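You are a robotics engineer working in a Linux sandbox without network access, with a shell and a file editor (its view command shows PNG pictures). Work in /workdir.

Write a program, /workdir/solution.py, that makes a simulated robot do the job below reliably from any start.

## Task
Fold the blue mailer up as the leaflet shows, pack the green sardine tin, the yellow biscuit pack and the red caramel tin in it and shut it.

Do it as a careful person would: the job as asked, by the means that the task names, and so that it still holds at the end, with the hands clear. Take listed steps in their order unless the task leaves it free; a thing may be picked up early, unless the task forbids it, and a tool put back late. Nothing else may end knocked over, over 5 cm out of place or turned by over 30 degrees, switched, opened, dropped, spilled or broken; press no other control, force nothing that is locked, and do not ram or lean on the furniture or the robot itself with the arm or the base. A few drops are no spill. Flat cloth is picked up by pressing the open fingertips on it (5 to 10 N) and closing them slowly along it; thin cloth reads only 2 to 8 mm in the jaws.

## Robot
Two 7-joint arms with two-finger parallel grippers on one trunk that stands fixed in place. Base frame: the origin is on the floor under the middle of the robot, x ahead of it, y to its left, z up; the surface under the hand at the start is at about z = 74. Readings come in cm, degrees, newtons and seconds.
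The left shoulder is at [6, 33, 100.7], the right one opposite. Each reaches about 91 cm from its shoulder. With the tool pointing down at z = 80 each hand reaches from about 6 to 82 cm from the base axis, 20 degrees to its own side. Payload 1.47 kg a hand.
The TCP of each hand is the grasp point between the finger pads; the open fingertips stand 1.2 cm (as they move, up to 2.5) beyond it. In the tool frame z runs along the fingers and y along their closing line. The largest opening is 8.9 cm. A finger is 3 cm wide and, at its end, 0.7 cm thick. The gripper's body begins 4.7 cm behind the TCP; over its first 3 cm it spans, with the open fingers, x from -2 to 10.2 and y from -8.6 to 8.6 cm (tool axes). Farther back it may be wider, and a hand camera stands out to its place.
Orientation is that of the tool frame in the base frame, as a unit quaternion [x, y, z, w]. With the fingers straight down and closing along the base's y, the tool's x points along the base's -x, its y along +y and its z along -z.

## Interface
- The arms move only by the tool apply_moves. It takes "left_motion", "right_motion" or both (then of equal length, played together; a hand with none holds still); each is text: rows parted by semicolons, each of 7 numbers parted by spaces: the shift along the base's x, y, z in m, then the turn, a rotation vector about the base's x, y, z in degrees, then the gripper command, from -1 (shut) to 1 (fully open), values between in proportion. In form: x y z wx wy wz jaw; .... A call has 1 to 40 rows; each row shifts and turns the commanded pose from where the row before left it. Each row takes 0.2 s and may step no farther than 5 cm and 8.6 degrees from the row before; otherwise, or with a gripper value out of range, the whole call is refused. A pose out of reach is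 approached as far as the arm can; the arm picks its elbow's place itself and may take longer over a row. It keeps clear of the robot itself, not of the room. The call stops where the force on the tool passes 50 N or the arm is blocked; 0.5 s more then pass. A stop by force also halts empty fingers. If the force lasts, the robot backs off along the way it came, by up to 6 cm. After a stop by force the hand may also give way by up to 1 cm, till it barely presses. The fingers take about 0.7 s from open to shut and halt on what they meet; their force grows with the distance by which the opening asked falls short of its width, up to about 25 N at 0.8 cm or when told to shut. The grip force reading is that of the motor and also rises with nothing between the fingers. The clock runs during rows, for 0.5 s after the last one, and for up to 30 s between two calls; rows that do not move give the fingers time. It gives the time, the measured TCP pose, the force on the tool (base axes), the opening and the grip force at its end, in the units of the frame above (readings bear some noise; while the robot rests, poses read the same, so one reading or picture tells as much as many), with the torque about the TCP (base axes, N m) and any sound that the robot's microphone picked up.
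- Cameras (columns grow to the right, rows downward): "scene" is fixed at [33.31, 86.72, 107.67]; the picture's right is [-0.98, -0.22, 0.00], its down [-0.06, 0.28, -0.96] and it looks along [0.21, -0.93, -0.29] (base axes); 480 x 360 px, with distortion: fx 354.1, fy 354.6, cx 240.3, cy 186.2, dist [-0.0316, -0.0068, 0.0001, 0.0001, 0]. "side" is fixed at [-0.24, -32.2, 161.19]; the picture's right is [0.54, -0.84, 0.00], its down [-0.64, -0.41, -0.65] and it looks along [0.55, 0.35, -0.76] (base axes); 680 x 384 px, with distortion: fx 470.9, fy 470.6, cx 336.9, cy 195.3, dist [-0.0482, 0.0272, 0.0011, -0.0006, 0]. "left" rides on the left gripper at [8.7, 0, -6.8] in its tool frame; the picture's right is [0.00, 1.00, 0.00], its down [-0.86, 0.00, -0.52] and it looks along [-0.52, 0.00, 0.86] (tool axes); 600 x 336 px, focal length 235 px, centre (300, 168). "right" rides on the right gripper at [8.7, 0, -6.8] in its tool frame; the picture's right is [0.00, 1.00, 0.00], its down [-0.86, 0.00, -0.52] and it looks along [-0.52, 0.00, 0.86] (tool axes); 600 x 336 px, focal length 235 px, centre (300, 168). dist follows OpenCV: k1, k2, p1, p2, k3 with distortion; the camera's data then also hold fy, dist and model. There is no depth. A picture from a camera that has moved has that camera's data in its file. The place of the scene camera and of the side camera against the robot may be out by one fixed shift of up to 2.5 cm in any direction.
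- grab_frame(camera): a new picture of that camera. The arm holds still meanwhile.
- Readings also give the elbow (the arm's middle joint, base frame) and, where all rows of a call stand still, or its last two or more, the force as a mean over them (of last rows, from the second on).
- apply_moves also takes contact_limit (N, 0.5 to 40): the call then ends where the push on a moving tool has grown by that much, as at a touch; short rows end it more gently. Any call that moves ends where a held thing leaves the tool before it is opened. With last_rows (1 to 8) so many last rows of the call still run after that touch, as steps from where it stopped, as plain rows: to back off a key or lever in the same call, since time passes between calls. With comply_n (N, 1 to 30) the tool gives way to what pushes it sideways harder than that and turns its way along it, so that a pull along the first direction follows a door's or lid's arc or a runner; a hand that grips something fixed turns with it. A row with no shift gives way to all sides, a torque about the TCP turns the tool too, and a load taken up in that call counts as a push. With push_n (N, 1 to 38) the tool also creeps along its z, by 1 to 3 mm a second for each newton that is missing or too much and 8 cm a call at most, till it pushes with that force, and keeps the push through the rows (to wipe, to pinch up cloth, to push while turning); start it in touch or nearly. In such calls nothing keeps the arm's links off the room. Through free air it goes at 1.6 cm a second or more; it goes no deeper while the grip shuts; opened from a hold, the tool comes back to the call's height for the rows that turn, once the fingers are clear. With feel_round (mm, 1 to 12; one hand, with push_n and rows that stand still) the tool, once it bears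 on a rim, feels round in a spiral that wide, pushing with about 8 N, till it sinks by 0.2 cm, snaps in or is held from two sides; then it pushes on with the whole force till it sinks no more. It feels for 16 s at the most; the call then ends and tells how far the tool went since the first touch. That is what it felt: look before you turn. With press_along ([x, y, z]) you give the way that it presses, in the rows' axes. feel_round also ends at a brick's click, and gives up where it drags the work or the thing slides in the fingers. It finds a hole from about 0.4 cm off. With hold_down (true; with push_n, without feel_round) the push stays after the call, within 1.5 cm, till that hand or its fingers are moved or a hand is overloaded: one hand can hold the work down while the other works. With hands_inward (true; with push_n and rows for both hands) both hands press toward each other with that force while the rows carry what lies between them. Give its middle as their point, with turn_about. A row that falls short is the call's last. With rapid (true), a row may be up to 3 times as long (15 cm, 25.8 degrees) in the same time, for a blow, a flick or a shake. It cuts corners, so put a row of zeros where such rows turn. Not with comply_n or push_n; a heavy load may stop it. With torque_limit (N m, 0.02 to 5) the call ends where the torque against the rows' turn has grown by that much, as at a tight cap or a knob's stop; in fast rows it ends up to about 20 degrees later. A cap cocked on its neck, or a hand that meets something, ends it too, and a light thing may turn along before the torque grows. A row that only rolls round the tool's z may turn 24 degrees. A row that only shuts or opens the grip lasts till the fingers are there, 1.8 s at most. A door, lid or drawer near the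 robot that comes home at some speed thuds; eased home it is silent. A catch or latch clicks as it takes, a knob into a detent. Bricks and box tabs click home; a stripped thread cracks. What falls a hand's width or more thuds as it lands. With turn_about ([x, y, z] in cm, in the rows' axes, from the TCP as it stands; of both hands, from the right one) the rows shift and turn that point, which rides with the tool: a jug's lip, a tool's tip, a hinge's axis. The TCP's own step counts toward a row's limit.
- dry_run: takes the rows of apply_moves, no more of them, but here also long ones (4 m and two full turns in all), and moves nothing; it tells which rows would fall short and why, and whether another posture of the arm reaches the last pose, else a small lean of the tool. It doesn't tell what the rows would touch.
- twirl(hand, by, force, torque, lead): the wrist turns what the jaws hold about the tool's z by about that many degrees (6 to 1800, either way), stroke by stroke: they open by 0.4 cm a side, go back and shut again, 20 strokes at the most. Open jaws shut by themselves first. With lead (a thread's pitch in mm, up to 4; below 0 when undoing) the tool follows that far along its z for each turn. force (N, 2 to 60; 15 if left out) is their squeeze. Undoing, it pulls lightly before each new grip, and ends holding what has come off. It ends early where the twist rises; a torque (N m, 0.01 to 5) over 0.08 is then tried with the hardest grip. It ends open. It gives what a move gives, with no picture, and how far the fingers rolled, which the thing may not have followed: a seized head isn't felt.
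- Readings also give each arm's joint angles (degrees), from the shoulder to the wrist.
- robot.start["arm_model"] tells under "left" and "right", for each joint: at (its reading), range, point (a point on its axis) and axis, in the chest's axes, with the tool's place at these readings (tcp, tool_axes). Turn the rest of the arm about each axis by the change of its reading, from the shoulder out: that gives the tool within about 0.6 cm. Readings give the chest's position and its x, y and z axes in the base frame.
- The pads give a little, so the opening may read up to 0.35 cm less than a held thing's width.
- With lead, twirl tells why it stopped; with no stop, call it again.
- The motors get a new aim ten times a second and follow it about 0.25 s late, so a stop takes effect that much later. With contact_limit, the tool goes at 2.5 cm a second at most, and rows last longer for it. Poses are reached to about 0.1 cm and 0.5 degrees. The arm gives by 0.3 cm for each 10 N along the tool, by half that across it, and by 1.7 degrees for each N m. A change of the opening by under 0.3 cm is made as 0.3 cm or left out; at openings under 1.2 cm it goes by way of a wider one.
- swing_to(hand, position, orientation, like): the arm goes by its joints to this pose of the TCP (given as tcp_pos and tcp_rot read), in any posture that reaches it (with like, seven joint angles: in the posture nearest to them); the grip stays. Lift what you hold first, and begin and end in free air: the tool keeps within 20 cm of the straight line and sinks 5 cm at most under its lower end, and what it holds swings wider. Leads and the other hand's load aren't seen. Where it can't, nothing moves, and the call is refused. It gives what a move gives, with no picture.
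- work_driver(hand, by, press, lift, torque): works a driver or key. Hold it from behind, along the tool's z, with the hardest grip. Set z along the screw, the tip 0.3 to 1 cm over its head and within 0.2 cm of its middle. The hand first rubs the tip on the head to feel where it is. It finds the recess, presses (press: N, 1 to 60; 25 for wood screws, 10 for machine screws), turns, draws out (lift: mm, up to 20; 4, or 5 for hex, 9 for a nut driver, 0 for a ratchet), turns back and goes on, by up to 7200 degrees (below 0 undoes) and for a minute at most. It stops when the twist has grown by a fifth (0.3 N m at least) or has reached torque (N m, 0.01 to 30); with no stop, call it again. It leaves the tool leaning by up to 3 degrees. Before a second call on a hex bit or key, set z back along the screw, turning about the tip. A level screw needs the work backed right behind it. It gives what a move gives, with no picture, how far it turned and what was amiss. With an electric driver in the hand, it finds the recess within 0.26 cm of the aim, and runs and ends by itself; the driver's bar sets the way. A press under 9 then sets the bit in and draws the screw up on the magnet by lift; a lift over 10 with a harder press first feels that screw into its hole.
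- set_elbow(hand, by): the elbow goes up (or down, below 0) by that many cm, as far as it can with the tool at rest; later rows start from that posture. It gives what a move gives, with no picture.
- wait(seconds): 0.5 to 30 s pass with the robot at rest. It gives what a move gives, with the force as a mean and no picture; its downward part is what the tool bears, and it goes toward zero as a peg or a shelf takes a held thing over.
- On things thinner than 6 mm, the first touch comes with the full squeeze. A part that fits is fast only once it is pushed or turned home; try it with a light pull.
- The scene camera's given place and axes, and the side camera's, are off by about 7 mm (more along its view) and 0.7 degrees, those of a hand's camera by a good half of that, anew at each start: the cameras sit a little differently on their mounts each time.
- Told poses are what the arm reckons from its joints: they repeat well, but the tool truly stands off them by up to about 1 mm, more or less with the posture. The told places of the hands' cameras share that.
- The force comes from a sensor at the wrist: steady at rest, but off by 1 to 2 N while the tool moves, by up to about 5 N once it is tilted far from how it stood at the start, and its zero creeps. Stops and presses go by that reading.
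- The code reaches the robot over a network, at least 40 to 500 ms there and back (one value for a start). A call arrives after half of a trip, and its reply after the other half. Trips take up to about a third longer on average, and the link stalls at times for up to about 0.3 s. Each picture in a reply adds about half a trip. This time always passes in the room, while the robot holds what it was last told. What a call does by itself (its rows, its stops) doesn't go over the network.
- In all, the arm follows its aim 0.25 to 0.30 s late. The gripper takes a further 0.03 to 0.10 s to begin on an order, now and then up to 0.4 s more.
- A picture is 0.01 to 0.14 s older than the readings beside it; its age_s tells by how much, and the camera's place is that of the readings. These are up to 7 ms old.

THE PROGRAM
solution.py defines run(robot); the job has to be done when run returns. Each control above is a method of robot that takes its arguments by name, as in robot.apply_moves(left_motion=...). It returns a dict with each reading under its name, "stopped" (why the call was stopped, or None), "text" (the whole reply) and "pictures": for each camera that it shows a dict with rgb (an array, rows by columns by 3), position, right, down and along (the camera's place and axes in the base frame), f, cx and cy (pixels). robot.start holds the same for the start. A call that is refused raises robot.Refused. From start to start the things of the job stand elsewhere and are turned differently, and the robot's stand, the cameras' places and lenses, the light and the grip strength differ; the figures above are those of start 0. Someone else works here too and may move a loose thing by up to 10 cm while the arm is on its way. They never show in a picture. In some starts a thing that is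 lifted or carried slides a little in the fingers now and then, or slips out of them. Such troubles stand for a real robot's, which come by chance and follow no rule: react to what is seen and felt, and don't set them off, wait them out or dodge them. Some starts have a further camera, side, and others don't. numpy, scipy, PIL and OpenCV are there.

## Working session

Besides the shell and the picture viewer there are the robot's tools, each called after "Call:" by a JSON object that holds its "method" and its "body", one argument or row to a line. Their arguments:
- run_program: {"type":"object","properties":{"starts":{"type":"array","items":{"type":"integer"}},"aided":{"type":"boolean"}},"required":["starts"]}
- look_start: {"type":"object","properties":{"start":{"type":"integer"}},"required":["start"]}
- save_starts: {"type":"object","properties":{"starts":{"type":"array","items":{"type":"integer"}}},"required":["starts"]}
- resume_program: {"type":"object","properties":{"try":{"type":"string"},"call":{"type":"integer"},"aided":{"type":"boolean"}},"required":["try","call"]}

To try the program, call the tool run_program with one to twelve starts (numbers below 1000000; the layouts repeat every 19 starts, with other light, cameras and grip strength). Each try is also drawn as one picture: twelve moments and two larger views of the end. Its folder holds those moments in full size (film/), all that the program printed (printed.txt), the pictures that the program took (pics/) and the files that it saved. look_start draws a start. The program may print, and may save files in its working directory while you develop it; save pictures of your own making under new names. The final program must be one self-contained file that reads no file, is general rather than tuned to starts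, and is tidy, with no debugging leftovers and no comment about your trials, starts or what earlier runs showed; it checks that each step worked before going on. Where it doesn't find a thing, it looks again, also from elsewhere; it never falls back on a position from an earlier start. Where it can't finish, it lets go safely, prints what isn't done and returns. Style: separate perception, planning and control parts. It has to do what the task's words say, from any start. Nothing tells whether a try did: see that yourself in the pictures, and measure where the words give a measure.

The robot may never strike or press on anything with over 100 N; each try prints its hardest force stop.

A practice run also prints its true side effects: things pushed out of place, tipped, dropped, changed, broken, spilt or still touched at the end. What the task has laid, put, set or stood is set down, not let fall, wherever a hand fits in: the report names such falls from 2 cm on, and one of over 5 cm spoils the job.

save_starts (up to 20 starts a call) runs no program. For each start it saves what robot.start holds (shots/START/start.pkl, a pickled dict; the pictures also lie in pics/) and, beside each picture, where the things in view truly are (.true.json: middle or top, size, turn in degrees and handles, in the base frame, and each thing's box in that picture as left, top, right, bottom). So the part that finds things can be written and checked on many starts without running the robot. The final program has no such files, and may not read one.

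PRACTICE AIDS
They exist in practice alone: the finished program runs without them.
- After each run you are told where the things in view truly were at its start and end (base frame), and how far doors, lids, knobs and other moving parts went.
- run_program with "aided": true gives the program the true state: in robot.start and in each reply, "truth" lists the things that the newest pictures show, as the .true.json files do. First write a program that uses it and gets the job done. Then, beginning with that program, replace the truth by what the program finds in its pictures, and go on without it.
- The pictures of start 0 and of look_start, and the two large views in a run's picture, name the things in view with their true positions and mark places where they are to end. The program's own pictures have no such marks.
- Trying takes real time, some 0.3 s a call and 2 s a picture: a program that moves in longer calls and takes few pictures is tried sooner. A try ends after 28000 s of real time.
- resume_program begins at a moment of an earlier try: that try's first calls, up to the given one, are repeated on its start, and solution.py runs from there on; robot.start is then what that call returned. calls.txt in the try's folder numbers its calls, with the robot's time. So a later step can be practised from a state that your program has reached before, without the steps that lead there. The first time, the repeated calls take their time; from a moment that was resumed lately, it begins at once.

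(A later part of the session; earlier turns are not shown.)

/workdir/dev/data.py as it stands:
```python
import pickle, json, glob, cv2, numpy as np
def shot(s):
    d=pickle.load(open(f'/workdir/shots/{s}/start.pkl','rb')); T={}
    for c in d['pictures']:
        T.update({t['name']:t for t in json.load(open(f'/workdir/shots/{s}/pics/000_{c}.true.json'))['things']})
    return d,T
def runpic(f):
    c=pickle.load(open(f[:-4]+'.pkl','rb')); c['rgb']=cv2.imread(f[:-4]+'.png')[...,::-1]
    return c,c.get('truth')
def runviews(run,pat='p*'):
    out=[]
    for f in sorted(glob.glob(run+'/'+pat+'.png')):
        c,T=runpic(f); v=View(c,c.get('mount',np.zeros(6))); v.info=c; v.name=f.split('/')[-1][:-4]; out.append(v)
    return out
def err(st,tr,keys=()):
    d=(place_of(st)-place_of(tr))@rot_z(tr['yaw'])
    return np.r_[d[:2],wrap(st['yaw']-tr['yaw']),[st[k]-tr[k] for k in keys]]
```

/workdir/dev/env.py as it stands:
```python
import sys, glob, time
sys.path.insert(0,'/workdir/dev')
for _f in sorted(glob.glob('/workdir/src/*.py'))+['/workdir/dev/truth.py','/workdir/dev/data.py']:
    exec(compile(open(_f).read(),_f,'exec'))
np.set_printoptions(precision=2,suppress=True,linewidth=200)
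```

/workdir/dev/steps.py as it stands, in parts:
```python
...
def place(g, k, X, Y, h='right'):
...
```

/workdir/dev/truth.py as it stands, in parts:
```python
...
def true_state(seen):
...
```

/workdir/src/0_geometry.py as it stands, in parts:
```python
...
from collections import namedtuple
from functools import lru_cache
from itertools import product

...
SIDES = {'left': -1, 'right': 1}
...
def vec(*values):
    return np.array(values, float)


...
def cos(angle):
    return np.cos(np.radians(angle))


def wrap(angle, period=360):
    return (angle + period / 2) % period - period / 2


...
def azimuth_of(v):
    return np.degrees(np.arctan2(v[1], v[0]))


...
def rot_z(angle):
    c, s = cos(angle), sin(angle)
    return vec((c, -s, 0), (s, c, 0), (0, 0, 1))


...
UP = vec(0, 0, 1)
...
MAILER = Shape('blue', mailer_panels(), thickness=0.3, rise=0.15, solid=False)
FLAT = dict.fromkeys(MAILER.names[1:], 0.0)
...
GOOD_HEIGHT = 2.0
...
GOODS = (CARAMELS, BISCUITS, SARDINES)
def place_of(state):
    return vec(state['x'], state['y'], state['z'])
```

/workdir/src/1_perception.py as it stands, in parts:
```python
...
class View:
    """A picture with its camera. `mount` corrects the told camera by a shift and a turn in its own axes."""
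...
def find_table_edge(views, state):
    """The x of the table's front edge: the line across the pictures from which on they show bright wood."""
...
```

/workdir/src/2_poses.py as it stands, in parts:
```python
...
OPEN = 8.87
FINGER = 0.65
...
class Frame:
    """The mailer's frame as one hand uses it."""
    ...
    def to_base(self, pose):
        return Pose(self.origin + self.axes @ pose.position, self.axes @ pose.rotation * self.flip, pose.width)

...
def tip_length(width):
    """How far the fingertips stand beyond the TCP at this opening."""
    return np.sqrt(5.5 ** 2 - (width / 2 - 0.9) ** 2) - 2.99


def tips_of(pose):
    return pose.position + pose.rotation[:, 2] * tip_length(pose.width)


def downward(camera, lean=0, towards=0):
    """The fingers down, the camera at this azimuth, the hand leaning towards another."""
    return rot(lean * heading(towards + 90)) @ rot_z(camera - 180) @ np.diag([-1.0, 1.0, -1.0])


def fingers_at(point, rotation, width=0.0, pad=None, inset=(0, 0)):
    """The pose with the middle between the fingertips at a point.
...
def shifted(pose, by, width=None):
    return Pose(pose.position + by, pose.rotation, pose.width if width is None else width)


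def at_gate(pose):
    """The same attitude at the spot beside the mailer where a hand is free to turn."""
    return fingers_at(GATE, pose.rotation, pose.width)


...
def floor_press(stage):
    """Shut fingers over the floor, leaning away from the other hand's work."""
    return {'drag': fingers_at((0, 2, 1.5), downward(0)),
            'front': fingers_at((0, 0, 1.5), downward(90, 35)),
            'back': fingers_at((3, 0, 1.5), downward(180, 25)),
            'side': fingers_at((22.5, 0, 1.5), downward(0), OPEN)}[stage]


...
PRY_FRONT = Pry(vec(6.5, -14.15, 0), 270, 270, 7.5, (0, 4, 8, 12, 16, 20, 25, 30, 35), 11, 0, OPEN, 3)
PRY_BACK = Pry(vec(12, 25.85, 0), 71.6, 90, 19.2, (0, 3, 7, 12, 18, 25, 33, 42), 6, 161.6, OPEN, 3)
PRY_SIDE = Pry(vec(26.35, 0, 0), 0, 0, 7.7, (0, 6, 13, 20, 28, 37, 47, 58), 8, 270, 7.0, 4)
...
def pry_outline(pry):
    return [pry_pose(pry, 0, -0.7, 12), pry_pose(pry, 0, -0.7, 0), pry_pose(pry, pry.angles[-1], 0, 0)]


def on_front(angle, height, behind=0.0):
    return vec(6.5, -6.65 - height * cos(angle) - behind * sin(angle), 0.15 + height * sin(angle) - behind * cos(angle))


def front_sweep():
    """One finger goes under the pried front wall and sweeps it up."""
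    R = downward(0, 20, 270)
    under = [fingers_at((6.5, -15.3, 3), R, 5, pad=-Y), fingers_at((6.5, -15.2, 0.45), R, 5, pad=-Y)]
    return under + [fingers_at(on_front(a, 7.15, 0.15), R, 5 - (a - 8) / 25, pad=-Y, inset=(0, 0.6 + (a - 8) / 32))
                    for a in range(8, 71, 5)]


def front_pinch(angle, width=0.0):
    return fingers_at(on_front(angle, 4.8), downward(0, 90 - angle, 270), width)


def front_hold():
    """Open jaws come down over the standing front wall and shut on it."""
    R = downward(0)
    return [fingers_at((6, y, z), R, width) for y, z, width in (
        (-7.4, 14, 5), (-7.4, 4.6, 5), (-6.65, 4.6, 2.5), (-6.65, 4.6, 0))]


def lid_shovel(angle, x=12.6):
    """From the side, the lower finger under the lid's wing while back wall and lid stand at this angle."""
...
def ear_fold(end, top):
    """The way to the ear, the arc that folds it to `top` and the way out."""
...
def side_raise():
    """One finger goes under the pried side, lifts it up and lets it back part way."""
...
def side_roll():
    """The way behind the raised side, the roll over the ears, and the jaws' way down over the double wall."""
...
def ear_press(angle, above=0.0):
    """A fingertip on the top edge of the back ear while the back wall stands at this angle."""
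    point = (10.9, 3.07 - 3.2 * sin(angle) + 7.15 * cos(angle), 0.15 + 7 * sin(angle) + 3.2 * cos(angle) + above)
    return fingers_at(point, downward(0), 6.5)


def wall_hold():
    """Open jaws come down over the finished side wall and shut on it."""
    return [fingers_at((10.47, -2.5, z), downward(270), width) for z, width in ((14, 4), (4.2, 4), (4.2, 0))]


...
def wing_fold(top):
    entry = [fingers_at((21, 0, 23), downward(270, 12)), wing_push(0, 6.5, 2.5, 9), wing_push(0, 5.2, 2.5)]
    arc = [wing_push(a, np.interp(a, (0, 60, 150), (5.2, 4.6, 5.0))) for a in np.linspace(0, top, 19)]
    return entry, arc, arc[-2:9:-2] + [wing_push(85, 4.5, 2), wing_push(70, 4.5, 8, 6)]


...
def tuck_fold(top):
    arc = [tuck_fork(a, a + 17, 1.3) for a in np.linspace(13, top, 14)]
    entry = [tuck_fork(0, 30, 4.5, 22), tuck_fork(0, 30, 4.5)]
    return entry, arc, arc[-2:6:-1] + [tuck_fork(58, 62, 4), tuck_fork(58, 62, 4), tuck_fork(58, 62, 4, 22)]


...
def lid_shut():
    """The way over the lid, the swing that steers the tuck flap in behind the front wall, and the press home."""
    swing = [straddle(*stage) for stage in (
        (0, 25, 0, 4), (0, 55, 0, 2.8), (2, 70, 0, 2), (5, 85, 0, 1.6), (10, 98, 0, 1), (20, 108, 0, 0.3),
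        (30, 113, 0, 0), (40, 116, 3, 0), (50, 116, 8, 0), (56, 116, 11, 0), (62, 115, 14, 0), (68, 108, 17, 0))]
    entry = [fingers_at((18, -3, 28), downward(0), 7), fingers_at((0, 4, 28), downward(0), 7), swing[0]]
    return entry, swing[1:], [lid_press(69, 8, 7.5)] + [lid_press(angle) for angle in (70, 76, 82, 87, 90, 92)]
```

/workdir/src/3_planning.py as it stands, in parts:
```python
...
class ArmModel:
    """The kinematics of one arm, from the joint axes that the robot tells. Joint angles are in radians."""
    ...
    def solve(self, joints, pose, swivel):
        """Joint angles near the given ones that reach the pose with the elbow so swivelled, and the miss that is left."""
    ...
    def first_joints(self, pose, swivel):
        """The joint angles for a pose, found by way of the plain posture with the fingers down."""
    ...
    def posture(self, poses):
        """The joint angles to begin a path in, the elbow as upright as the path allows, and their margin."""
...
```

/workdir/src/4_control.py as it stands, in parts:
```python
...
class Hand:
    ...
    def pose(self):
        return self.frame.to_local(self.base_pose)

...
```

View /workdir/pics/a.png

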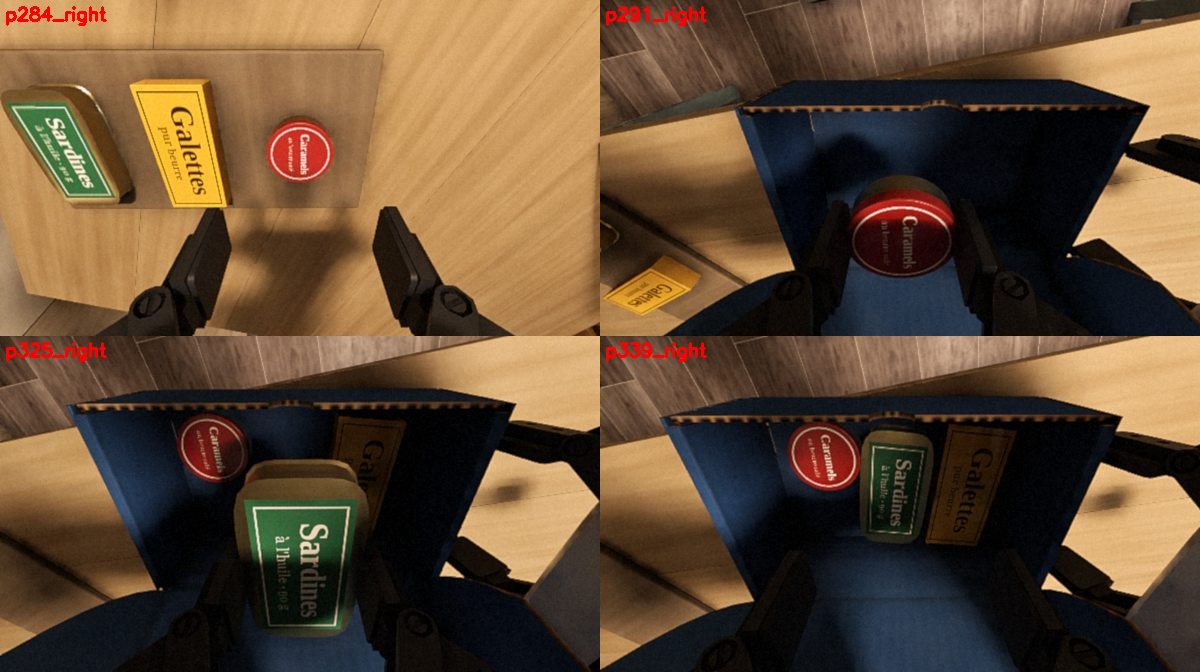

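```bash
cd /workdir; python3 - <<'E'
p='src/2_poses.py'; s=open(p).read()
s=s.replace("""    return {'drag': fingers_at((0, 2, 1.5), downward(0)),""","""    return {'drag': fingers_at((0, 3, 1.5), downward(20), OPEN),""")
s=s.replace('''    """Shut fingers over the floor, leaning away from the other hand's work."""''','''    """Fingers over the blank, ready to press it on the table without being in the other hand's way."""''')
s=s.replace("(30, 113, 0, 0), (40, 116, 3, 0), (50, 116, 8, 0), (56, 116, 11, 0), (62, 115, 14, 0), (68, 108, 17, 0))]","(30, 116, 0, 0), (40, 121, 3, 0), (50, 121, 8, 0), (56, 120, 11, 0), (62, 117, 14, 0), (68, 108, 17, 0))]")
s=s.rstrip('\n')+'''


def over_box(x, y, z, turn=0.0, width=0.0):
    """The attitude in which a hand fits into the box: the jaws across it, the camera over the front wall."""
    return fingers_at((x, y, z), downward(270 + turn), width)


def hand_corners(pose):
    """The outermost points of the fingers and of the gripper's body."""
    half = pose.width / 2
    corners = [(x, side * y, z) for side in (-1, 0, 1) for xs, y, z in (
        ((-1.5, 1.5), half + FINGER, tip_length(pose.width)), ((-2, 4, 10.2), half + 4.2, -4.7)) for x in xs]
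    return pose.position + vec(*corners) @ pose.rotation.T


'''
open(p,'w').write(s)
p='src/3_planning.py'; s=open(p).read()
s=s.rstrip('\n')+'''


def sketch(*parts):
    """A few poses that stand for a whole path."""
    return [pose for part in parts for pose in part[:-1:4] + part[-1:]]


def gated(*parts):
    return [at_gate(parts[0][0])] + sketch(*parts)


def from_above(pose):
    return [shifted(pose, 12 * UP), pose]


# A stage is a part of the job for which the mailer stays in one place: the x, y and yaw that suit the arms best, and
# the paths that the hands take there. The first path is that of the hand which brings the mailer.
Stage = namedtuple('Stage', 'station paths')
HOLD, WALL_HOLD = gated(front_hold()), gated(wall_hold())
EARS, RAISE = gated(*ear_fold(-1, 142), *ear_fold(1, 142)), gated(pry_outline(PRY_SIDE), *side_raise())
ROLL, WING = gated(*side_roll()), gated(*wing_fold(180))
SHOVEL = gated([lid_shovel(0, 22)], [lid_shovel(angle) for angle in range(0, 147, 7)], [lid_shovel(80, 24)])
FRONT_WORK = sketch(pry_outline(PRY_FRONT), front_sweep(), [front_pinch(70), front_pinch(90)])
FRONT_STAGE = Stage((42, 22, -95), [('right', from_above(floor_press('front'))), ('left', FRONT_WORK)])
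BACK_STAGE = Stage((43, 24, -88), [('left', [front_pinch(90), front_pinch(145)]), ('left', SHOVEL),
                                   ('left', gated(pry_outline(PRY_BACK))), ('right', gated([floor_press('back')])),
                                   ('right', gated([floor_press('side')]))])
RIGHT_STAGE = Stage((43, 31, -104), [('left', HOLD), ('right', RAISE), ('right', EARS)])
LEFT_STAGE = Stage((44, 30, -99), [('right', HOLD), ('left', RAISE), ('left', EARS)])
LOCK_STAGE = Stage((44, 30, -101), [('right', HOLD), ('right', ROLL), ('left', ROLL), ('left', WING),
                                    ('left', gated([ear_press(72, 6), ear_press(90)])), ('right', WALL_HOLD)])
PACK_STAGE = Stage((44, 18, -100), [('right', WALL_HOLD), ('right', gated([over_box(0, -2, 12), over_box(-3, 0, 1)]))])
SHUT_STAGE = Stage((47, 20, -92), [('left', HOLD), ('right', gated(*tuck_fold(116))), ('right', WING),
                                   ('left', gated(*lid_shut()))])

Block = namedtuple('Block', 'x y yaw length width top')


def way_between(start, end):
    """The mailer's states, a short step apart, on the straight way to another place."""
    by = vec(end['x'] - start['x'], end['y'] - start['y'], wrap(end['yaw'] - start['yaw']))
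    parts = np.linspace(0, 1, 2 + int(max(np.linalg.norm(by[:2]) / 1.5, abs(by[2]) / 4)))
    return [{**start, **{key: start[key] + part * change for key, change in zip(('x', 'y', 'yaw'), by)}} for part in parts]


class Site:
    """The free part of the table: between its front edge and the strip where the leaflet stands, round the goods."""

    def __init__(self, models, mailer, goods, edge):
        self.models, rim = models, MAILER.rim(mailer)
        self.near = rim[MAILER.owners == 0, 0].min() if edge is None else edge
        self.far = max(rim[:, 0].max() + 0.3, 0 if edge is None else edge + 53)
        row = vec(*(place_of(state)[:2] for state in goods.values()))
        along = np.linalg.svd(row - row.mean(0))[2][0]
        self.board = Block(*row.mean(0), azimuth_of(along), 30, 15, mailer['z'] + 1)
        self.goods = goods

    def blocks(self):
        return [self.board] + [Block(state['x'], state['y'], state['yaw'], good.length, good.width, state['z'] + GOOD_HEIGHT)
                               for good, state in self.goods.items()]

    def is_free(self, points, room):
        for block in self.blocks():
            offsets = abs((points - (block.x, block.y, 0)) @ rot_z(block.yaw))
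            if ((offsets[:, :2] < vec(block.length, block.width) / 2 + room).all(1) & (points[:, 2] < block.top + 0.7)).any():
                return False
        return points[:, 0].max() <= self.far

    def allows(self, stage, mailer, station):
        """Whether the mailer can be slid to this station, and the hands have room for the stage's work there."""
        rim = MAILER.rim(station)
        if rim[MAILER.owners == 0, 0].min() < self.near - 0.5 or not self.is_free(rim, 1 if station != mailer else 0):
            return False
        hands = [hand_corners(Frame(station, side).to_base(pose)) for side, path in stage.paths for pose in path]
        return (self.is_free(np.concatenate(hands), 1)
                and all(self.is_free(MAILER.rim(state), 0) for state in way_between(mailer, station)[1::2]))

    def margin(self, stage, station, floor):
        """The least margin of the stage's paths; it gives up once that is under `floor`."""
        least = np.inf
        for side, path in stage.paths:
            least = min(least, self.models[side].posture([Frame(station, side).to_base(pose) for pose in path])[1])
            if least < floor:
                break
        return least

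    def station(self, stage, mailer, enough=12):
        """Where the mailer should stand for a stage: where it is, if that will do; None if there is no such place."""
        offsets = sorted(product(range(-12, 13, 2), range(-12, 22, 3), range(-24, 25, 6)),
                         key=lambda by: np.linalg.norm(vec(*by) * (1, 0.8, 0.5)))
        stations = [mailer] + [{**mailer, **dict(zip(('x', 'y', 'yaw'), vec(*by) + stage.station))} for by in offsets]
        best, best_margin = None, -3
        for station in islice((station for station in stations if self.allows(stage, mailer, station)), 80):
            margin = self.margin(stage, station, best_margin)
            if margin > best_margin:
                best, best_margin = station, margin
            if margin >= enough:
                break
        return best


'''
open(p,'w').write(s)
p='src/0_geometry.py'; s=open(p).read(); s=s.replace("from itertools import product","from itertools import islice, product").replace("from functools import lru_cache\n",""); open(p,'w').write(s)
E
grep -rn "edge" runs/057_start0/log.txt | head -3; cat > /tmp/plan.py <<'E'
exec(open('/workdir/dev/env.py').read())
EDGES=pickle.load(open('/workdir/dev/edges.pkl','rb'))
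d,T=shot(0); M={s:ArmModel(d,s) for s in SIDES}
def setup(s):
    d,T=shot(s); st={**FLAT,**true_state(T)}
    goods={g:dict(x=T[g.name]['centre'][0],y=T[g.name]['centre'][1],z=75,yaw=T[g.name]['yaw']) for g in GOODS}
    return st,Site(M,st,goods,EDGES[s])
seq=[('F',FRONT_STAGE,{}),('B',BACK_STAGE,{'front':70}),('R',RIGHT_STAGE,{'front':90,'back':73}),('L',LEFT_STAGE,{'right front ear':80,'right back ear':80,'right outer wall':27,'right inner wall':20}),
 ('K',LOCK_STAGE,{'left front ear':80,'left back ear':80,'left outer wall':27,'left inner wall':20}),('P',PACK_STAGE,{'back':90,'left wing':90,**{f'{s} {k}':v for s in SIDES for k,v in (('outer wall',90),('wall top',79),('inner wall',101))}}),('S',SHUT_STAGE,{})]
for s in map(int,sys.argv[1:]):
    st,site=setup(s); out='%2d e%.0f (%.0f,%.0f,%.0f)'%(s,EDGES[s],st['x'],st['y'],st['yaw']); t0=time.time()
    for n,stage,ch in seq:
        st={**st,**ch}; to=site.station(stage,st,6 if n=='F' else 12)
        if to is None: out+=' %s:NONE'%n; continue
        out+=' %s:%s%.0f'%(n,'' if to is st else '(%.0f,%.0f,%.0f)'%(to['x'],to['y'],to['yaw']),site.margin(stage,to,-99)); st=to
    print(out,'%.0fs'%(time.time()-t0),flush=True)
E
cat > /tmp/edges.py <<'E'
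exec(open('/workdir/dev/env.py').read())
E={}
for s in range(19):
    d,T=shot(s); st={**FLAT,**true_state(T)}
    E[s]=find_table_edge([View(p) for p in d['pictures'].values()],st)
    a=[find_table_edge([View(p)],st) for p in d['pictures'].values()]
    print(s,E[s],a)
pickle.dump(E,open('/workdir/dev/edges.pkl','wb'))
E
python3 /tmp/edges.py
```

```text
0 21.5 [np.float64(21.75), None, None, np.float64(21.0)]
1 21.25 [np.float64(21.5), None, None, np.float64(20.75)]
2 20.75 [np.float64(15.0), None, None, np.float64(20.0)]
3 28.25 [np.float64(28.5), None, None, np.float64(27.5)]
4 20.5 [np.float64(20.25), None, None, np.float64(21.25)]
5 15.0 [np.float64(15.0), None, None, np.float64(25.25)]
6 22.75 [np.float64(22.75), None, None, np.float64(22.75)]
7 15.75 [np.float64(17.25), np.float64(37.25), np.float64(37.25), np.float64(35.75)]
8 31.75 [np.float64(20.75), None, None, np.float64(31.5)]
9 25.25 [np.float64(25.25), None, None, np.float64(25.75)]
10 16.0 [np.float64(15.75), None, None, np.float64(16.0)]
11 29.0 [np.float64(29.25), None, np.float64(27.5), np.float64(28.25)]
12 27.0 [np.float64(27.25), np.float64(27.0), None, np.float64(25.0)]
13 26.25 [np.float64(18.5), np.float64(27.5), None, np.float64(25.25)]
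14 27.25 [np.float64(28.0), None, None, np.float64(16.5)]
15 23.25 [np.float64(18.0), None, None, np.float64(23.25)]
16 22.25 [np.float64(17.25), None, None, np.float64(21.75)]
17 27.5 [np.float64(18.0), None, None, np.float64(26.5)]
18 21.5 [np.float64(16.25), None, None, np.float64(21.75)]
```

```bash
cd /workdir; python3 -c "
import pickle
pickle.dump(dict(enumerate([22,22,22,27,22,25,22,35,31.5,25.5,22,28.5,27,26.5,27.5,23,22,27,22])),open('dev/edges.pkl','wb'))"; (python3 /tmp/plan.py 0 1 2 3 4 5 6 7 8 9 > /tmp/o1 2>&1 &) ; python3 /tmp/plan.py 10 11 12 13 14 15 16 17 18 > /tmp/o2 2>&1; sleep 20; cat /tmp/o1 /tmp/o2
```

```text
 0 e22 (39,15,-113) F:NONE B:(39,21,-88)12 R:(43,31,-104)17 L:(44,30,-99)12 K:15 P:(44,18,-100)29 S:(47,20,-92)23 8s
 1 e22 (34,29,-95) F:(40,28,-113)-2 B:(39,24,-94)13 R:(43,31,-104)17 L:(44,30,-99)12 K:15 P:(44,18,-100)29 S:(47,20,-92)23 9s
 2 e22 (37,22,-106) F:NONE B:(39,21,-88)12 R:(43,31,-104)17 L:(44,30,-99)12 K:15 P:(44,18,-100)29 S:(47,20,-92)23 8s
 3 e27 (46,15,-42) F:(44,25,-107)-0 B:(43,24,-88)19 R:(43,31,-104)17 L:(44,30,-99)12 K:15 P:(44,18,-100)29 S:(47,20,-92)23 8s
 4 e22 (45,2,-125) F:16 B:(39,21,-88)12 R:(43,31,-104)17 L:(44,30,-99)12 K:15 P:(44,18,-100)29 S:(47,20,-92)23 2s
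 5 e25 (39,23,-72) F:(42,28,-107)-3 B:(43,24,-88)19 R:(43,31,-104)17 L:(44,30,-99)12 K:15 P:(44,18,-100)29 S:(47,20,-92)23 8s
 6 e22 (45,34,-109) F:11 B:(39,30,-94)13 R:12 L:13 K:(46,30,-101)14 P:(42,18,-100)32 S:(47,20,-92)23 3s
 7 e35 (54,21,-96) F:12 B:(43,24,-88)19 R:(45,31,-104)19 L:(44,30,-99)12 K:15 P:(44,18,-100)29 S:(47,20,-92)23 2s
 8 e32 (49,23,-125) F:17 B:(43,24,-88)19 R:(43,31,-104)17 L:(44,30,-99)12 K:15 P:(44,18,-100)29 S:(47,20,-92)23 2s
 9 e26 (44,11,-110) F:2 B:(43,24,-88)19 R:(43,31,-104)17 L:(44,30,-99)12 K:15 P:(44,18,-100)29 S:(47,20,-92)23 7s
10 e22 (42,24,-114) F:0 B:(41,24,-88)15 R:(43,31,-104)17 L:(44,30,-99)12 K:15 P:(44,18,-100)29 S:(47,20,-92)23 7s
11 e28 (44,18,-114) F:2 B:(43,24,-88)19 R:(43,31,-104)17 L:(44,30,-99)12 K:15 P:(44,18,-100)29 S:(47,20,-92)23 9s
12 e27 (50,25,-59) F:(44,31,-107)4 B:(43,27,-88)18 R:19 L:(44,30,-99)12 K:15 P:(44,18,-100)29 S:(47,20,-92)23 8s
13 e26 (40,16,-86) F:(44,25,-107)-0 B:(43,24,-88)19 R:(43,31,-104)17 L:(44,30,-99)12 K:15 P:(44,18,-100)29 S:(47,20,-92)23 7s
14 e28 (42,27,-110) F:(46,19,-95)-0 B:(43,24,-88)19 R:(43,31,-104)17 L:(44,30,-99)12 K:15 P:(44,18,-100)29 S:(47,20,-92)23 8s
15 e23 (42,25,-64) F:NONE B:(41,24,-88)15 R:(43,31,-104)17 L:(44,30,-99)12 K:15 P:(44,18,-100)29 S:(47,20,-92)23 8s
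16 e22 (40,12,-122) F:-1 B:(39,21,-88)12 R:(43,31,-104)17 L:(44,30,-99)12 K:15 P:(44,18,-100)29 S:(47,20,-92)23 8s
17 e27 (52,27,-112) F:16 B:(43,24,-88)19 R:(43,31,-104)17 L:(44,30,-99)12 K:15 P:(44,18,-100)29 S:(47,20,-92)23 2s
18 e22 (43,20,-117) F:(42,28,-119)6 B:(41,30,-88)15 R:(43,31,-104)17 L:(44,30,-99)12 K:15 P:(44,18,-100)29 S:(47,20,-92)23 6s
```

```bash
cd /workdir; cat > /tmp/f.py <<'E'
a=sys.argv if 0 else None
import sys; sys.argv=['x']
exec(open('/tmp/plan.py').read())
def mg(side,path,st): return M[side].posture([Frame(st,side).to_base(p) for p in path])
for s in range(19):
    st,site=setup(s)
    anch=[mg('right',from_above(fingers_at((0,0,1.5),downward(c,l,t))),st)[1] for c,l,t in ((90,35,0),(270,35,0),(90,25,0),(270,25,0),(90,25,45),(270,25,45),(0,20,0),(180,25,0),(135,25,45),(315,25,45))]
    print(s,'%.0f %.0f %.0f'%(st['x'],st['y'],st['yaw']),'left work %.0f'%mg('left',FRONT_WORK,st)[1],np.round(anch).astype(int), 'drag',[round(mg(h,from_above(floor_press('drag')),st)[1]) for h in SIDES])
E
sed -i 1d /tmp/f.py; python3 /tmp/f.py
```

```text
0 39 15 -113 left work -11 [22 45 52 49 54 33 18 52 54 23] drag [37, 28]
1 34 29 -95 left work -22 [49 49 46 44 32 32 24 46 32 25] drag [20, 14]
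2 37 22 -106 left work -22 [31 55 55 49 45 36 24 55 45 27] drag [29, 31]
3 46 15 -42 left work -2 [33 19 34 18 -1 -2 34 34 -1 -1] drag [35, 28]
4 45 2 -125 left work 16 [22 12 34 21 52 25 18 34 52  5] drag [53, 31]
5 39 23 -72 left work -15 [47 30 44 30 24 22 42 44 24 19] drag [30, 22]
6 45 34 -109 left work 11 [34 34 25 25 -5 -5 15 25 -5 -5] drag [42, -14]
7 54 21 -96 left work 12 [39 22 34 25  2  2 29 34  2 -1] drag [55, -18]
8 49 23 -125 left work 17 [50 50 43 43 34 34 17 43 34 23] drag [52, 7]
9 44 11 -110 left work 2 [38 30 49 24 51 26 29 49 51 14] drag [52, 39]
10 42 24 -114 left work 0 [54 48 48 48 38 38 17 48 38 26] drag [38, 20]
11 44 18 -114 left work 2 [28 55 55 52 45 38 23 55 45 29] drag [45, 30]
12 50 25 -59 left work -10 [ 20  10  16  11 -10  -8  13  16 -14 -14] drag [52, -6]
13 40 16 -86 left work -7 [49 26 52 20 42 25 53 52 42 16] drag [39, 38]
14 42 27 -110 left work -1 [49 42 43 43 31 31 20 43 31 25] drag [36, 6]
15 42 25 -64 left work -4 [38 22 35 21 -5 -5 32 35 -5 -5] drag [37, 6]
16 40 12 -122 left work -1 [41 41 51 51 53 35  8 51 53 25] drag [43, 23]
17 52 27 -112 left work 16 [38 38 31 31 10 10 23 31 10  8] drag [58, -5]
18 43 20 -117 left work 1 [51 48 54 54 44 42 16 54 44 24] drag [41, 25]
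```

```bash
cd /workdir; cat > /tmp/f2.py <<'E'
import sys; sys.argv=['x']
exec(open('/tmp/plan.py').read())
for s in (0,1,13):
    st,site=setup(s); ps=[Frame(st,'left').to_base(p) for p in FRONT_WORK]; m=M['left']
    for sw in (0,-45):
        j=m.first_joints(ps[0],sw); print(s,sw,m.margin(j,ps))
        for p in ps:
            j,miss=m.solve(j,p,np.radians(sw)); print('   ',p.position.round(0),np.degrees(j).round(0),round(miss,2))
E
python3 /tmp/f2.py | head -50
```

```text
0 0 -11.62224121177209
    [31. 25. 87.] [ 14. -38.   2. 167.   3.  48.  81.] 0.01
    [33. 25. 80.] [ 16. -17.   1. 168.   1.  26.  82.] 0.08
    [28. 27. 80.] [ 16. -47.  -1. 193.   8.  15.  75.] 0.01
    [30. 26. 78.] [ 23. -26.  -5. 188.  14.  -2.  72.] 0.07
    [31. 26. 80.] [ 20. -31.  -0. 186.  14.   5.  72.] 0.01
    [33. 25. 81.] [ 19. -30.   0. 183.  14.   7.  73.] 0.03
    [33. 25. 81.] [ 19. -27.   0. 181.  13.   6.  73.] 0.02
    [33. 25. 81.] [ 19. -29.   0. 183.  13.   7.  73.] 0.02
    [35. 24. 81.] [ 15. -15.   3. 162.   1.  33.  83.] 0.01
0 -45 -8.599309675346351
    [31. 25. 87.] [ 52. -46. -38. 165. -33.  56. 108.] 0.09
    [33. 25. 80.] [ 56. -22. -47. 167. -32.  30. 106.] 0.01
    [28. 27. 80.] [ 24. -47. -46. 189. -63.  22. 108.] 0.01
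    [30. 26. 78.] [ 27. -22. -43. 180. -79.   2. 130.] 0.07
    [31. 26. 80.] [ 33. -31. -45. 181. -67.  11. 120.] 0.06
    [33. 25. 81.] [ 38. -32. -45. 179. -61.  14. 119.] 0.0
    [33. 25. 81.] [ 40. -30. -45. 177. -60.  13. 120.] 0.05
    [33. 25. 81.] [ 38. -31. -45. 178. -61.  14. 119.] 0.04
    [35. 24. 81.] [ 60. -21. -47. 161. -26.  37. 103.] 0.03
1 0 -85.9684330400789
    [24. 37. 87.] [-10. -67.  -2. 179.  -2.  66.  74.] 0.02
    [26. 36. 80.] [-10. -42.  -1. 184.   1.  36.  74.] 0.01
    [21. 37. 80.] [ 18. -45. -21. 180. 147. -25. -67.] 0.28
    [23. 37. 78.] [ 17. -32. -17. 179. 144. -15. -60.] 0.28
    [24. 37. 80.] [ 13. -32. -19. 174. 156. -18. -79.] 0.26
    [25. 36. 81.] [   3.  -27.  -18.  169.  173.  -18. -103.] 0.24
    [26. 36. 81.] [ -15.  -23.  -12.  167.  197.  -19. -137.] 0.18
    [26. 36. 81.] [ -32.  -24.   -6.  171.  211.  -21. -161.] 0.09
    [28. 36. 81.] [ -18.   -2.    9.  148.  180.  -34. -104.] 0.1
1 -45 -94.46023053038144
    [24. 37. 87.] [ 28. -83. -43. 175. -43.  83. 109.] 0.01
    [26. 36. 80.] [ 21. -52. -52. 180. -53.  49. 107.] 0.03
    [21. 37. 80.] [  34.   -0.    3.  164. -121.  -13.  224.] 18.6
    [23. 37. 78.] [   6.  -28.  -27.  174. -194.  -13.  257.] 0.28
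    [24. 37. 80.] [   6.  -29.  -25.  172. -192.  -17.  258.] 0.28
    [25. 36. 81.] [  19.  -31.  -26.  170. -206.  -20.  282.] 0.26
    [26. 36. 81.] [  42.  -38.  -34.  174. -233.  -28.  320.] 0.14
    [26. 36. 81.] [  46.  -43.  -36.  177. -238.  -32.  327.] 0.09
    [28. 36. 81.] [  45.   -3.  -52.  148. -185.  -34.  262.] 0.06
13 0 -7.890612456931712
    [29. 21. 87.] [ 24. -40.   4. 168.   2.  50. 120.] 0.03
    [31. 22. 80.] [ 24. -19.   1. 170.  -2.  27. 121.] 0.09
    [26. 21. 80.] [ 33. -44.   5. 189. -25.  22. 153.] 0.06
    [28. 21. 78.] [ 19. -28.   6. 184. -46.   9. 164.] 0.1
    [29. 21. 80.] [ 26. -32.  -0. 183. -41.  15. 158.] 0.0
    [30. 22. 81.] [ 26. -32.  -2. 181. -39.  16. 154.] 0.06
    [31. 22. 81.] [ 24. -30.  -2. 179. -39.  16. 153.] 0.02
    [30. 22. 81.] [ 25. -31.  -1. 181. -38.  16. 153.] 0.04
    [33. 22. 81.] [ 27. -18.  -4. 164.  -3.  34. 119.] 0.03
```

```bash
cd /workdir; cat > /tmp/f.py <<'E'
import sys; sys.argv=['x']
exec(open('/tmp/plan.py').read())
def mg(side,path,st): return round(M[side].posture([Frame(st,side).to_base(p) for p in path])[1])
def work(lean):
    R=downward(0,lean,270)
    return sketch(pry_outline(PRY_FRONT),[fingers_at((6.5,-15.3,3),R,5,pad=-Y),fingers_at((6.5,-15.2,.45),R,5,pad=-Y),fingers_at(on_front(90-lean,4.8),R),front_pinch(90)])
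for s in range(19):
    st,site=setup(s)
    print(s,'%.0f %.0f %.0f'%(st['x'],st['y'],st['yaw']),'left',[mg('left',work(l),st) for l in (20,10,5)],mg('right',from_above(floor_press('front')),st),'right',[mg('right',work(l),st) for l in (20,10)],mg('left',from_above(floor_press('front')),st))
for st in ((39,21,-88),(43,24,-88),(39,30,-94),(41,30,-88)):
    print(st,[mg(h,[front_pinch(90),front_pinch(145)],dict(zip(('x','y','yaw'),st),z=74)) for h in SIDES])
E
python3 /tmp/f.py
```

```text
0 39 15 -113 left [-11, -2, 2] 22 right [12, 12] 39
1 34 29 -95 left [-15, -22, -14] 49 right [4, 4] 24
2 37 22 -106 left [-22, -9, -4] 31 right [11, 11] 32
3 46 15 -42 left [-1, -4, -4] 33 right [39, 48] 24
4 45 2 -125 left [16, 23, 28] 22 right [-3, -3] 55
5 39 23 -72 left [-15, -8, -5] 47 right [14, 25] 19
6 45 34 -109 left [11, 14, 17] 34 right [2, 2] 56
7 54 21 -96 left [12, 20, 25] 39 right [9, 24] 56
8 49 23 -125 left [17, 23, 26] 50 right [20, 21] 54
9 44 11 -110 left [2, 10, 14] 38 right [-3, -3] 49
10 42 24 -114 left [0, 5, 9] 54 right [17, 17] 46
11 44 18 -114 left [1, 7, 11] 28 right [13, 13] 49
12 50 25 -59 left [5, 14, 17] 20 right [34, 34] 36
13 40 16 -86 left [-7, -2, 2] 49 right [-8, 16] 28
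14 42 27 -110 left [-1, 4, 7] 49 right [12, 12] 45
15 42 25 -64 left [-4, 0, 3] 38 right [21, 42] 24
16 40 12 -122 left [-1, 5, 10] 41 right [18, 18] 47
17 52 27 -112 left [16, 23, 27] 38 right [2, 2] 54
18 43 20 -117 left [1, 6, 10] 51 right [18, 18] 48
(39, 21, -88) [12, -5]
(43, 24, -88) [19, -7]
(39, 30, -94) [13, -5]
(41, 30, -88) [15, -19]
```

```bash
cd /workdir; cat > /tmp/f2.py <<'E'
import sys; sys.argv=['x']
exec(open('/tmp/plan.py').read())
def mg(side,path,st): return round(np.clip(M[side].posture([Frame(st,side).to_base(p) for p in path])[1],-9,40))
st=dict(x=41,y=24,yaw=-88,z=74); path=FRONT_WORK+[front_pinch(a) for a in (110,130,145)]
ps=[Frame(st,'right').to_base(p) for p in path]; m=M['right']
j=m.first_joints(ps[0],0)
for p in ps:
    j,miss=m.solve(j,p,0); print('   ',p.position.round(0),np.degrees(j).round(0),round(miss,2))
for name,side,path in (('r work','right',FRONT_WORK),('r work+over','right',path),('l over','left',HOLD+[front_pinch(145)]),('l shovel','left',SHOVEL)):
    print(name,'yaw -105 -95 -85 -75 | y 36 30 24 18 12')
    for x in (48,44,40,36): print(x,' | '.join(' '.join('%3d'%mg(side,path,dict(x=x,y=y,z=74,yaw=yaw)) for y in (36,30,24,18,12)) for yaw in (-105,-95,-85,-75)))
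E
python3 /tmp/f2.py
```

```text
    [31. 17. 87.] [ 65.  21.  -0. 105.  -3.  52. 155.] 0.01
    [33. 17. 80.] [ 63.  30.  -0. 106.  -4.  43. 153.] 0.01
    [28. 17. 80.] [ 74.  24.  -2. 117. -31.  36. 185.] 0.02
    [29. 17. 78.] [ 71.  27.  -2. 115. -33.  34. 184.] 0.09
    [30. 17. 80.] [ 69.  26.  -1. 115. -32.  36. 182.] 0.04
    [32. 17. 81.] [ 68.  26.  -0. 113. -31.  37. 180.] 0.04
    [33. 17. 81.] [ 66.  26.  -0. 112. -31.  37. 178.] 0.02
    [32. 17. 81.] [ 67.  26.  -0. 113. -31.  37. 180.] 0.01
    [35. 17. 81.] [ 59.  31.   1. 101.  -1.  48. 149.] 0.01
    [37. 17. 81.] [ 52.  44.   1.  80.  16.  70. 134.] 0.01
    [39. 17. 80.] [ 45.  68.   1.  41.  26. 100. 131.] 0.07
    [41. 17. 78.] [ 41.  63.   0.  58.  31. 101. 124.] 4.38
r work yaw -105 -95 -85 -75 | y 36 30 24 18 12
48  -7  -2   0  -1  -9 |   0   5   4   0  -4 |   6  17  15  11   6 |   8  26  30  26  19
44  -3   4   5   1  -8 |   2   1  -2  -6  -9 |  13  12   9   3  -3 |  16  25  22  16   8
40   3   9   9   4  -8 |  -1  -2  -3  -9  -9 |   9   7   2  -4  -9 |  21  19  14   6  -1
36   9  13  12   6  -8 |  -1   2   0  -8  -9 |   5   2  -4  -9  -9 |  16  12   6  -2  -9
r work+over yaw -105 -95 -85 -75 | y 36 30 24 18 12
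48  -9  -9  -6  -8  -9 |  -9  -9  -9  -6  -8 |  -9  -9  -9  -9  -5 |  -9  -9  -9  -9  -9
44  -9  -9  -9  -9  -9 |  -9  -9  -7  -8  -9 |  -9  -9  -9  -6  -8 |  -9  -9  -9  -9  -6
40  -9  -9  -9  -9  -9 |  -9  -7  -9  -9  -9 |  -9  -9  -7  -8  -9 |  -9  -9  -9  -4  -5
36  -9  -9  -9  -9  -9 |  -9  -9  -9  -9  -9 |  -9  -9  -9  -9  -9 |  -9  -9  -5  -6  -9
l over yaw -105 -95 -85 -75 | y 36 30 24 18 12
48  31  31  29  26  21 |  31  30  30  30  26 |  30  28  28  30  32 |  28  26  27  29  30
44  28  25  24  26  30 |  25  22  22  24  28 |  22  20  20  23  27 |  20  19  19  22  24
40  20  17  17  19  22 |  17  15  15  17  21 |  15  13  13  16  20 |  13  11  12  15  20
36  13  11   9  11  16 |  10   9   7  10  15 |  10   6   6   9  14 |   6   5   5   8  14
l shovel yaw -105 -95 -85 -75 | y 36 30 24 18 12
48  -9  -9  -9  -9  -9 |  -9  -9  -8  -6   9 |  -9  -9  12  23  21 |  -6  19  23  15   9
44  -9  -9  -6  -9  -3 |  -9  -9   6  18  24 |  -9  13  25  22  15 |  15  28  18   9   2
40  -9  -9   4  15  21 |  -9  10  22  29  21 |   9  25  26  17   9 |  25  26  15   5  -5
36  -9  11  22  28  27 |   9  23  32  24  15 |  22  33  23  13   3 |  32  24  13   1  -9
```

```bash
cd /workdir; python3 - <<'E'
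p='src/2_poses.py'; s=open(p).read()
s=s.replace("fingers_at((0, 3, 1.5), downward(20), OPEN)","fingers_at((0, 4, 1.5), downward(90), OPEN)")
s=s.replace('''def front_hold():
    """Open jaws come down over the standing front wall and shut on it."""
    R = downward(0)
    return [fingers_at((6, y, z), R, width) for y, z, width in (
        (-7.4, 14, 5), (-7.4, 4.6, 5), (-6.65, 4.6, 2.5), (-6.65, 4.6, 0))]''','''def front_hold(angle=90):
    """Open jaws come down over the front wall, which stands at about this angle, and shut on it upright."""
    over = -6.65 - 6 * cos(angle)
    return [fingers_at((6.5, y, z), downward(0), width) for y, z, width in (
        (over, 14, 5.5), (over, 4.95, 5.5), (-6.65, 4.95, 2.5), (-6.65, 4.95, 0))]''')
open(p,'w').write(s)
p='src/3_planning.py'; s=open(p).read()
a=s.index("FRONT_WORK ="); b=s.index("LEFT_STAGE =")
s=s[:a]+'''FLAT_STAGE = Stage((43, 28, -79), [
    ('left', SHOVEL), ('right', sketch(pry_outline(PRY_FRONT), front_sweep(), [front_pinch(70), front_pinch(120)])),
    ('left', from_above(floor_press('front'))), ('left', gated(pry_outline(PRY_BACK))), ('left', HOLD),
    ('right', gated([floor_press('back')])), ('right', gated([floor_press('side')]))])
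RIGHT_STAGE = Stage((43, 31, -104), [('left', HOLD + [front_pinch(145)]), ('right', RAISE), ('right', EARS)])
'''+s[b:]
s=s.replace("# the paths that the hands take there. The first path is that of the hand which brings the mailer.","# the paths that the hands take there.")
open(p,'w').write(s)
s=open('/tmp/plan.py').read()
s=s.replace("('F',FRONT_STAGE,{}),('B',BACK_STAGE,{'front':70}),","('F',FLAT_STAGE,{}),").replace("6 if n=='F' else 12","12")
open('/tmp/plan.py','w').write(s)
E
(python3 /tmp/plan.py 0 1 2 3 4 5 6 7 8 9 > /tmp/o1 2>&1 &) ; python3 /tmp/plan.py 10 11 12 13 14 15 16 17 18 > /tmp/o2 2>&1; sleep 12; cat /tmp/o1 /tmp/o2 | sed 's/P:(44,18,-100)29 S:(47,20,-92)23//; s/L:(44,30,-99)12 K:15//'
```

```text
 0 e22 (39,15,-113) F:(39,25,-73)9 R:(43,31,-104)17   10s
 1 e22 (34,29,-95) F:(39,25,-73)9 R:(43,31,-104)17   9s
 2 e22 (37,22,-106) F:(39,25,-73)9 R:(43,31,-104)17   10s
 3 e27 (46,15,-42) F:(43,22,-79)12 R:(43,31,-104)17   5s
 4 e22 (45,2,-125) F:(37,28,-79)7 R:(43,31,-104)17   11s
 5 e25 (39,23,-72) F:(43,22,-79)12 R:(43,31,-104)17   4s
 6 e22 (45,34,-109) F:(37,31,-85)3 R:(43,31,-104)17  P:(42,18,-100)32 S:(47,20,-92)23 11s
 7 e35 (54,21,-96) F:(45,19,-79)14 R:(45,31,-104)19   9s
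 8 e32 (49,23,-125) F:(43,22,-79)12 R:(43,31,-104)17   5s
 9 e26 (44,11,-110) F:(43,22,-79)12 R:(43,31,-104)17   4s
10 e22 (42,24,-114) F:(41,25,-79)10 R:(43,31,-104)17   10s
11 e28 (44,18,-114) F:(43,22,-79)12 R:(43,31,-104)17   5s
12 e27 (50,25,-59) F:(41,25,-79)10 R:(43,31,-104)17   11s
13 e26 (40,16,-86) F:(43,22,-79)12 R:(43,31,-104)17   5s
14 e28 (42,27,-110) F:(43,22,-79)12 R:(43,31,-104)17   5s
15 e23 (42,25,-64) F:(41,25,-79)10 R:(43,31,-104)17   10s
16 e22 (40,12,-122) F:(39,25,-73)9 R:(43,31,-104)17   10s
17 e27 (52,27,-112) F:(43,22,-79)12 R:(43,31,-104)17   5s
18 e22 (43,20,-117) F:(31,34,-85)-2 R:(43,31,-104)17   13s
```

```bash
cd /workdir; cat > /tmp/f2.py <<'E'
import sys; sys.argv=['x']
exec(open('/tmp/plan.py').read())
def mg(side,path,st): return round(np.clip(M[side].posture([Frame(st,side).to_base(p) for p in path])[1],-9,40))
for s in ((43,28,-79),(40,30,-79),(40,34,-79),(39,31,-85),(39,34,-85),(39,37,-79),(40,30,-73),(48,24,-79)):
    st=dict(zip(('x','y','yaw'),s),z=74); print(s,[mg(h,p,st) for h,p in FLAT_STAGE.paths],[mg('right',sketch(pry_outline(PRY_FRONT), front_sweep(), [front_pinch(70), front_pinch(a)]),st) for a in (90,105,112)])
for s in (6,18):
    st,site=setup(s); print(s,site.board,site.far)
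    for x in (41,39,37):
        print(x,' | '.join(''.join(str(int(site.allows(FLAT_STAGE,st,{**st,'x':x,'y':y,'yaw':yaw})))+str(int(site.allows(FLAT_STAGE,*[{**st,'x':x,'y':y,'yaw':yaw}]*2)))+' ' for y in (40,37,34,31,28)) for yaw in (-91,-85,-79,-73)))
E
python3 /tmp/f2.py
```

```text
(43, 28, -79) [29, -2, 32, 35, 17, 39, 40] [17, 17, 9]
(40, 30, -79) [30, -1, 28, 34, 13, 39, 40] [13, 13, 10]
(40, 34, -79) [24, -7, 31, 38, 17, 32, 40] [15, 6, -1]
(39, 31, -85) [25, -6, 30, 38, 13, 40, 34] [6, 6, 6]
(39, 34, -85) [19, -9, 32, 40, 16, 36, 32] [7, 7, -5]
(39, 37, -79) [19, -6, 32, 40, 15, 27, 39] [15, -2, -9]
(40, 30, -73) [23, -9, 25, 30, 12, 37, 40] [21, 18, 6]
(48, 24, -79) [24, -9, 40, 34, 27, 38, 40] [23, 20, 9]
6 Block(x=np.float64(50.79999999999999), y=np.float64(-10.866666666666667), yaw=np.float64(125.7141520427278), length=30, width=15, top=75.0) 80.10339166080955
41 11 11 11 01 00  | 11 11 11 00 00  | 11 11 11 00 00  | 11 11 11 01 00 
39 11 11 11 11 00  | 11 11 11 01 00  | 11 11 11 01 00  | 11 11 11 01 00 
37 11 11 11 11 01  | 11 11 11 11 00  | 11 11 11 01 00  | 11 11 11 01 00 
18 Block(x=np.float64(48.13333333333333), y=np.float64(-14.799999999999999), yaw=np.float64(134.57029228806377), length=30, width=15, top=75.0) 76.57813538230215
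41 01 01 01 01 01  | 01 01 01 01 01  | 01 01 01 01 01  | 01 01 01 01 01 
39 11 11 01 01 01  | 01 01 01 01 01  | 01 01 01 01 01  | 01 01 01 01 01 
37 11 11 01 01 01  | 11 01 01 01 01  | 01 01 01 01 01  | 01 01 01 01 01 
```

```bash
cd /workdir; python3 - <<'E'
p='src/2_poses.py'; s=open(p).read()
s=s.replace("'front': fingers_at((0, 0, 1.5), downward(90, 35)),","'front': fingers_at((0, 3, 1.5), downward(90, 35)),")
a=s.index("def front_sweep():"); b=s.index("def front_hold(")
s=s[:a]+'''def front_fold(top):
    """The way under the pried front wall, the sweep of one finger that folds it to `top`, and the way out."""
    def behind(angle):
        lean, overlap = np.interp(angle, (60, 100), (20, 0)), np.interp(angle, (8, 20, 70), (0.6, 1.5, 2.4))
        return fingers_at(on_front(angle, 7.15 - overlap * (angle > 70), 0.15), downward(0, lean, 270), 5,
                          pad=-Y, inset=(0, overlap * (angle <= 70)))
    entry = [fingers_at((6.5, -15.3, z), downward(0, 20, 270), 5, pad=-Y) for z in (4, 0.45)]
    arc = [behind(angle) for angle in np.linspace(8, top, 25)]
    return entry, arc, [behind(angle) for angle in (120, 100, 75)] + [shifted(behind(75), 8 * UP)]


'''+s[b:]
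open(p,'w').write(s)
p='src/3_planning.py'; s=open(p).read()
s=s.replace("sketch(pry_outline(PRY_FRONT), front_sweep(), [front_pinch(70), front_pinch(120)])","sketch(pry_outline(PRY_FRONT), *front_fold(143))")
s=s.replace("HOLD + [front_pinch(145)]","HOLD")
a=s.index("    def allows(self"); b=s.index("    def margin(self, stage")
s=s[:a]+'''    def way(self, mailer, station):
        """A free way for the mailer: turning as it goes, else after it; None if there is neither."""
        shifted_only = {**station, 'yaw': mailer['yaw']}
        ways = way_between(mailer, station), way_between(mailer, shifted_only) + way_between(shifted_only, station)[1:]
        return next((way for way in ways if all(self.is_free(MAILER.rim(state), 0) for state in way[2:])), None)

    def allows(self, stage, mailer, station):
        """Whether the mailer can be slid to this station, and the hands have room for the stage's work there."""
        rim = MAILER.rim(station)
        if rim[MAILER.owners == 0, 0].min() < self.near - 0.5 or not self.is_free(rim, 0 if station is mailer else 1):
            return False
        hands = [hand_corners(Frame(station, side).to_base(pose)) for side, path in stage.paths for pose in path]
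        return self.is_free(np.concatenate(hands), 1) and self.way(mailer, station) is not None

'''+s[b:]
open(p,'w').write(s)
E
cat > /tmp/t.py <<'E'
exec(open('/workdir/dev/env.py').read())
e,arc,o=front_fold(143)
for a,p in zip(np.linspace(8,143,25),arc):
    sg=np.sign(p.rotation[:,1]@-Y); t=tips_of(p)+sg*p.rotation[:,1]*2.5
    print(round(a),t[1:].round(2),'edge',on_front(a,7.5,.15)[1:].round(2))
E
python3 /tmp/t.py | head -16; (python3 /tmp/plan.py 0 1 2 3 4 5 6 7 8 9 > /tmp/o1 2>&1 &) ; python3 /tmp/plan.py 10 11 12 13 14 15 16 17 18 > /tmp/o2 2>&1; sleep 8; cat /tmp/o1 /tmp/o2 | sed 's/P:(44,18,-100)29 S:(47,20,-92)23//; s/L:(44,30,-99)12 K:15//'
```

```text
8 [-13.55   0.43] edge [-14.1    1.05]
14 [-13.28   0.73] edge [-13.97   1.77]
19 [-12.96   1.01] edge [-13.78   2.48]
25 [-12.66   1.53] edge [-13.52   3.17]
30 [-12.31   2.06] edge [-13.19   3.83]
36 [-11.9    2.56] edge [-12.8    4.45]
42 [-11.44   3.02] edge [-12.35   5.03]
47 [-10.92   3.44] edge [-11.84   5.57]
53 [-10.36   3.8 ] edge [-11.28   6.05]
59 [-9.75  4.11] edge [-10.68   6.48]
64 [-9.19  4.34] edge [-10.04   6.84]
70 [-8.63  4.5 ] edge [-9.37  7.14]
76 [-7.98  4.71] edge [-8.67  7.37]
81 [-7.53  4.82] edge [-7.96  7.54]
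87 [-7.07  4.88] edge [-7.22  7.63]
92 [-6.6  4.9] edge [-6.49  7.65]
 0 e22 (39,15,-113) F:(39,34,-79)12 R:12   4s
 1 e22 (34,29,-95) F:(39,34,-79)12 R:12   3s
 2 e22 (37,22,-106) F:(39,34,-79)12 R:12   3s
 3 e27 (46,15,-42) F:(43,28,-79)15 R:16   2s
 4 e22 (45,2,-125) F:(41,31,-79)13 R:15   2s
 5 e25 (39,23,-72) F:(43,28,-79)15 R:16   2s
 6 e22 (45,34,-109) F:(41,34,-79)12 R:(43,31,-104)17  P:(42,18,-100)32 S:(47,20,-92)23 2s
 7 e35 (54,21,-96) F:(45,28,-79)18 R:16   2s
 8 e32 (49,23,-125) F:(43,28,-79)15 R:16   2s
 9 e26 (44,11,-110) F:(43,28,-79)15 R:16   2s
10 e22 (42,24,-114) F:(41,31,-79)13 R:15   2s
11 e28 (44,18,-114) F:(43,28,-79)15 R:16   2s
12 e27 (50,25,-59) F:(43,28,-79)15 R:16   2s
13 e26 (40,16,-86) F:(43,28,-79)15 R:16   2s
14 e28 (42,27,-110) F:(43,28,-79)15 R:16   2s
15 e23 (42,25,-64) F:(41,31,-79)13 R:15   2s
16 e22 (40,12,-122) F:(39,34,-79)12 R:12   3s
17 e27 (52,27,-112) F:(43,28,-79)15 R:16   2s
18 e22 (43,20,-117) F:(41,31,-79)13 R:15   2s
```

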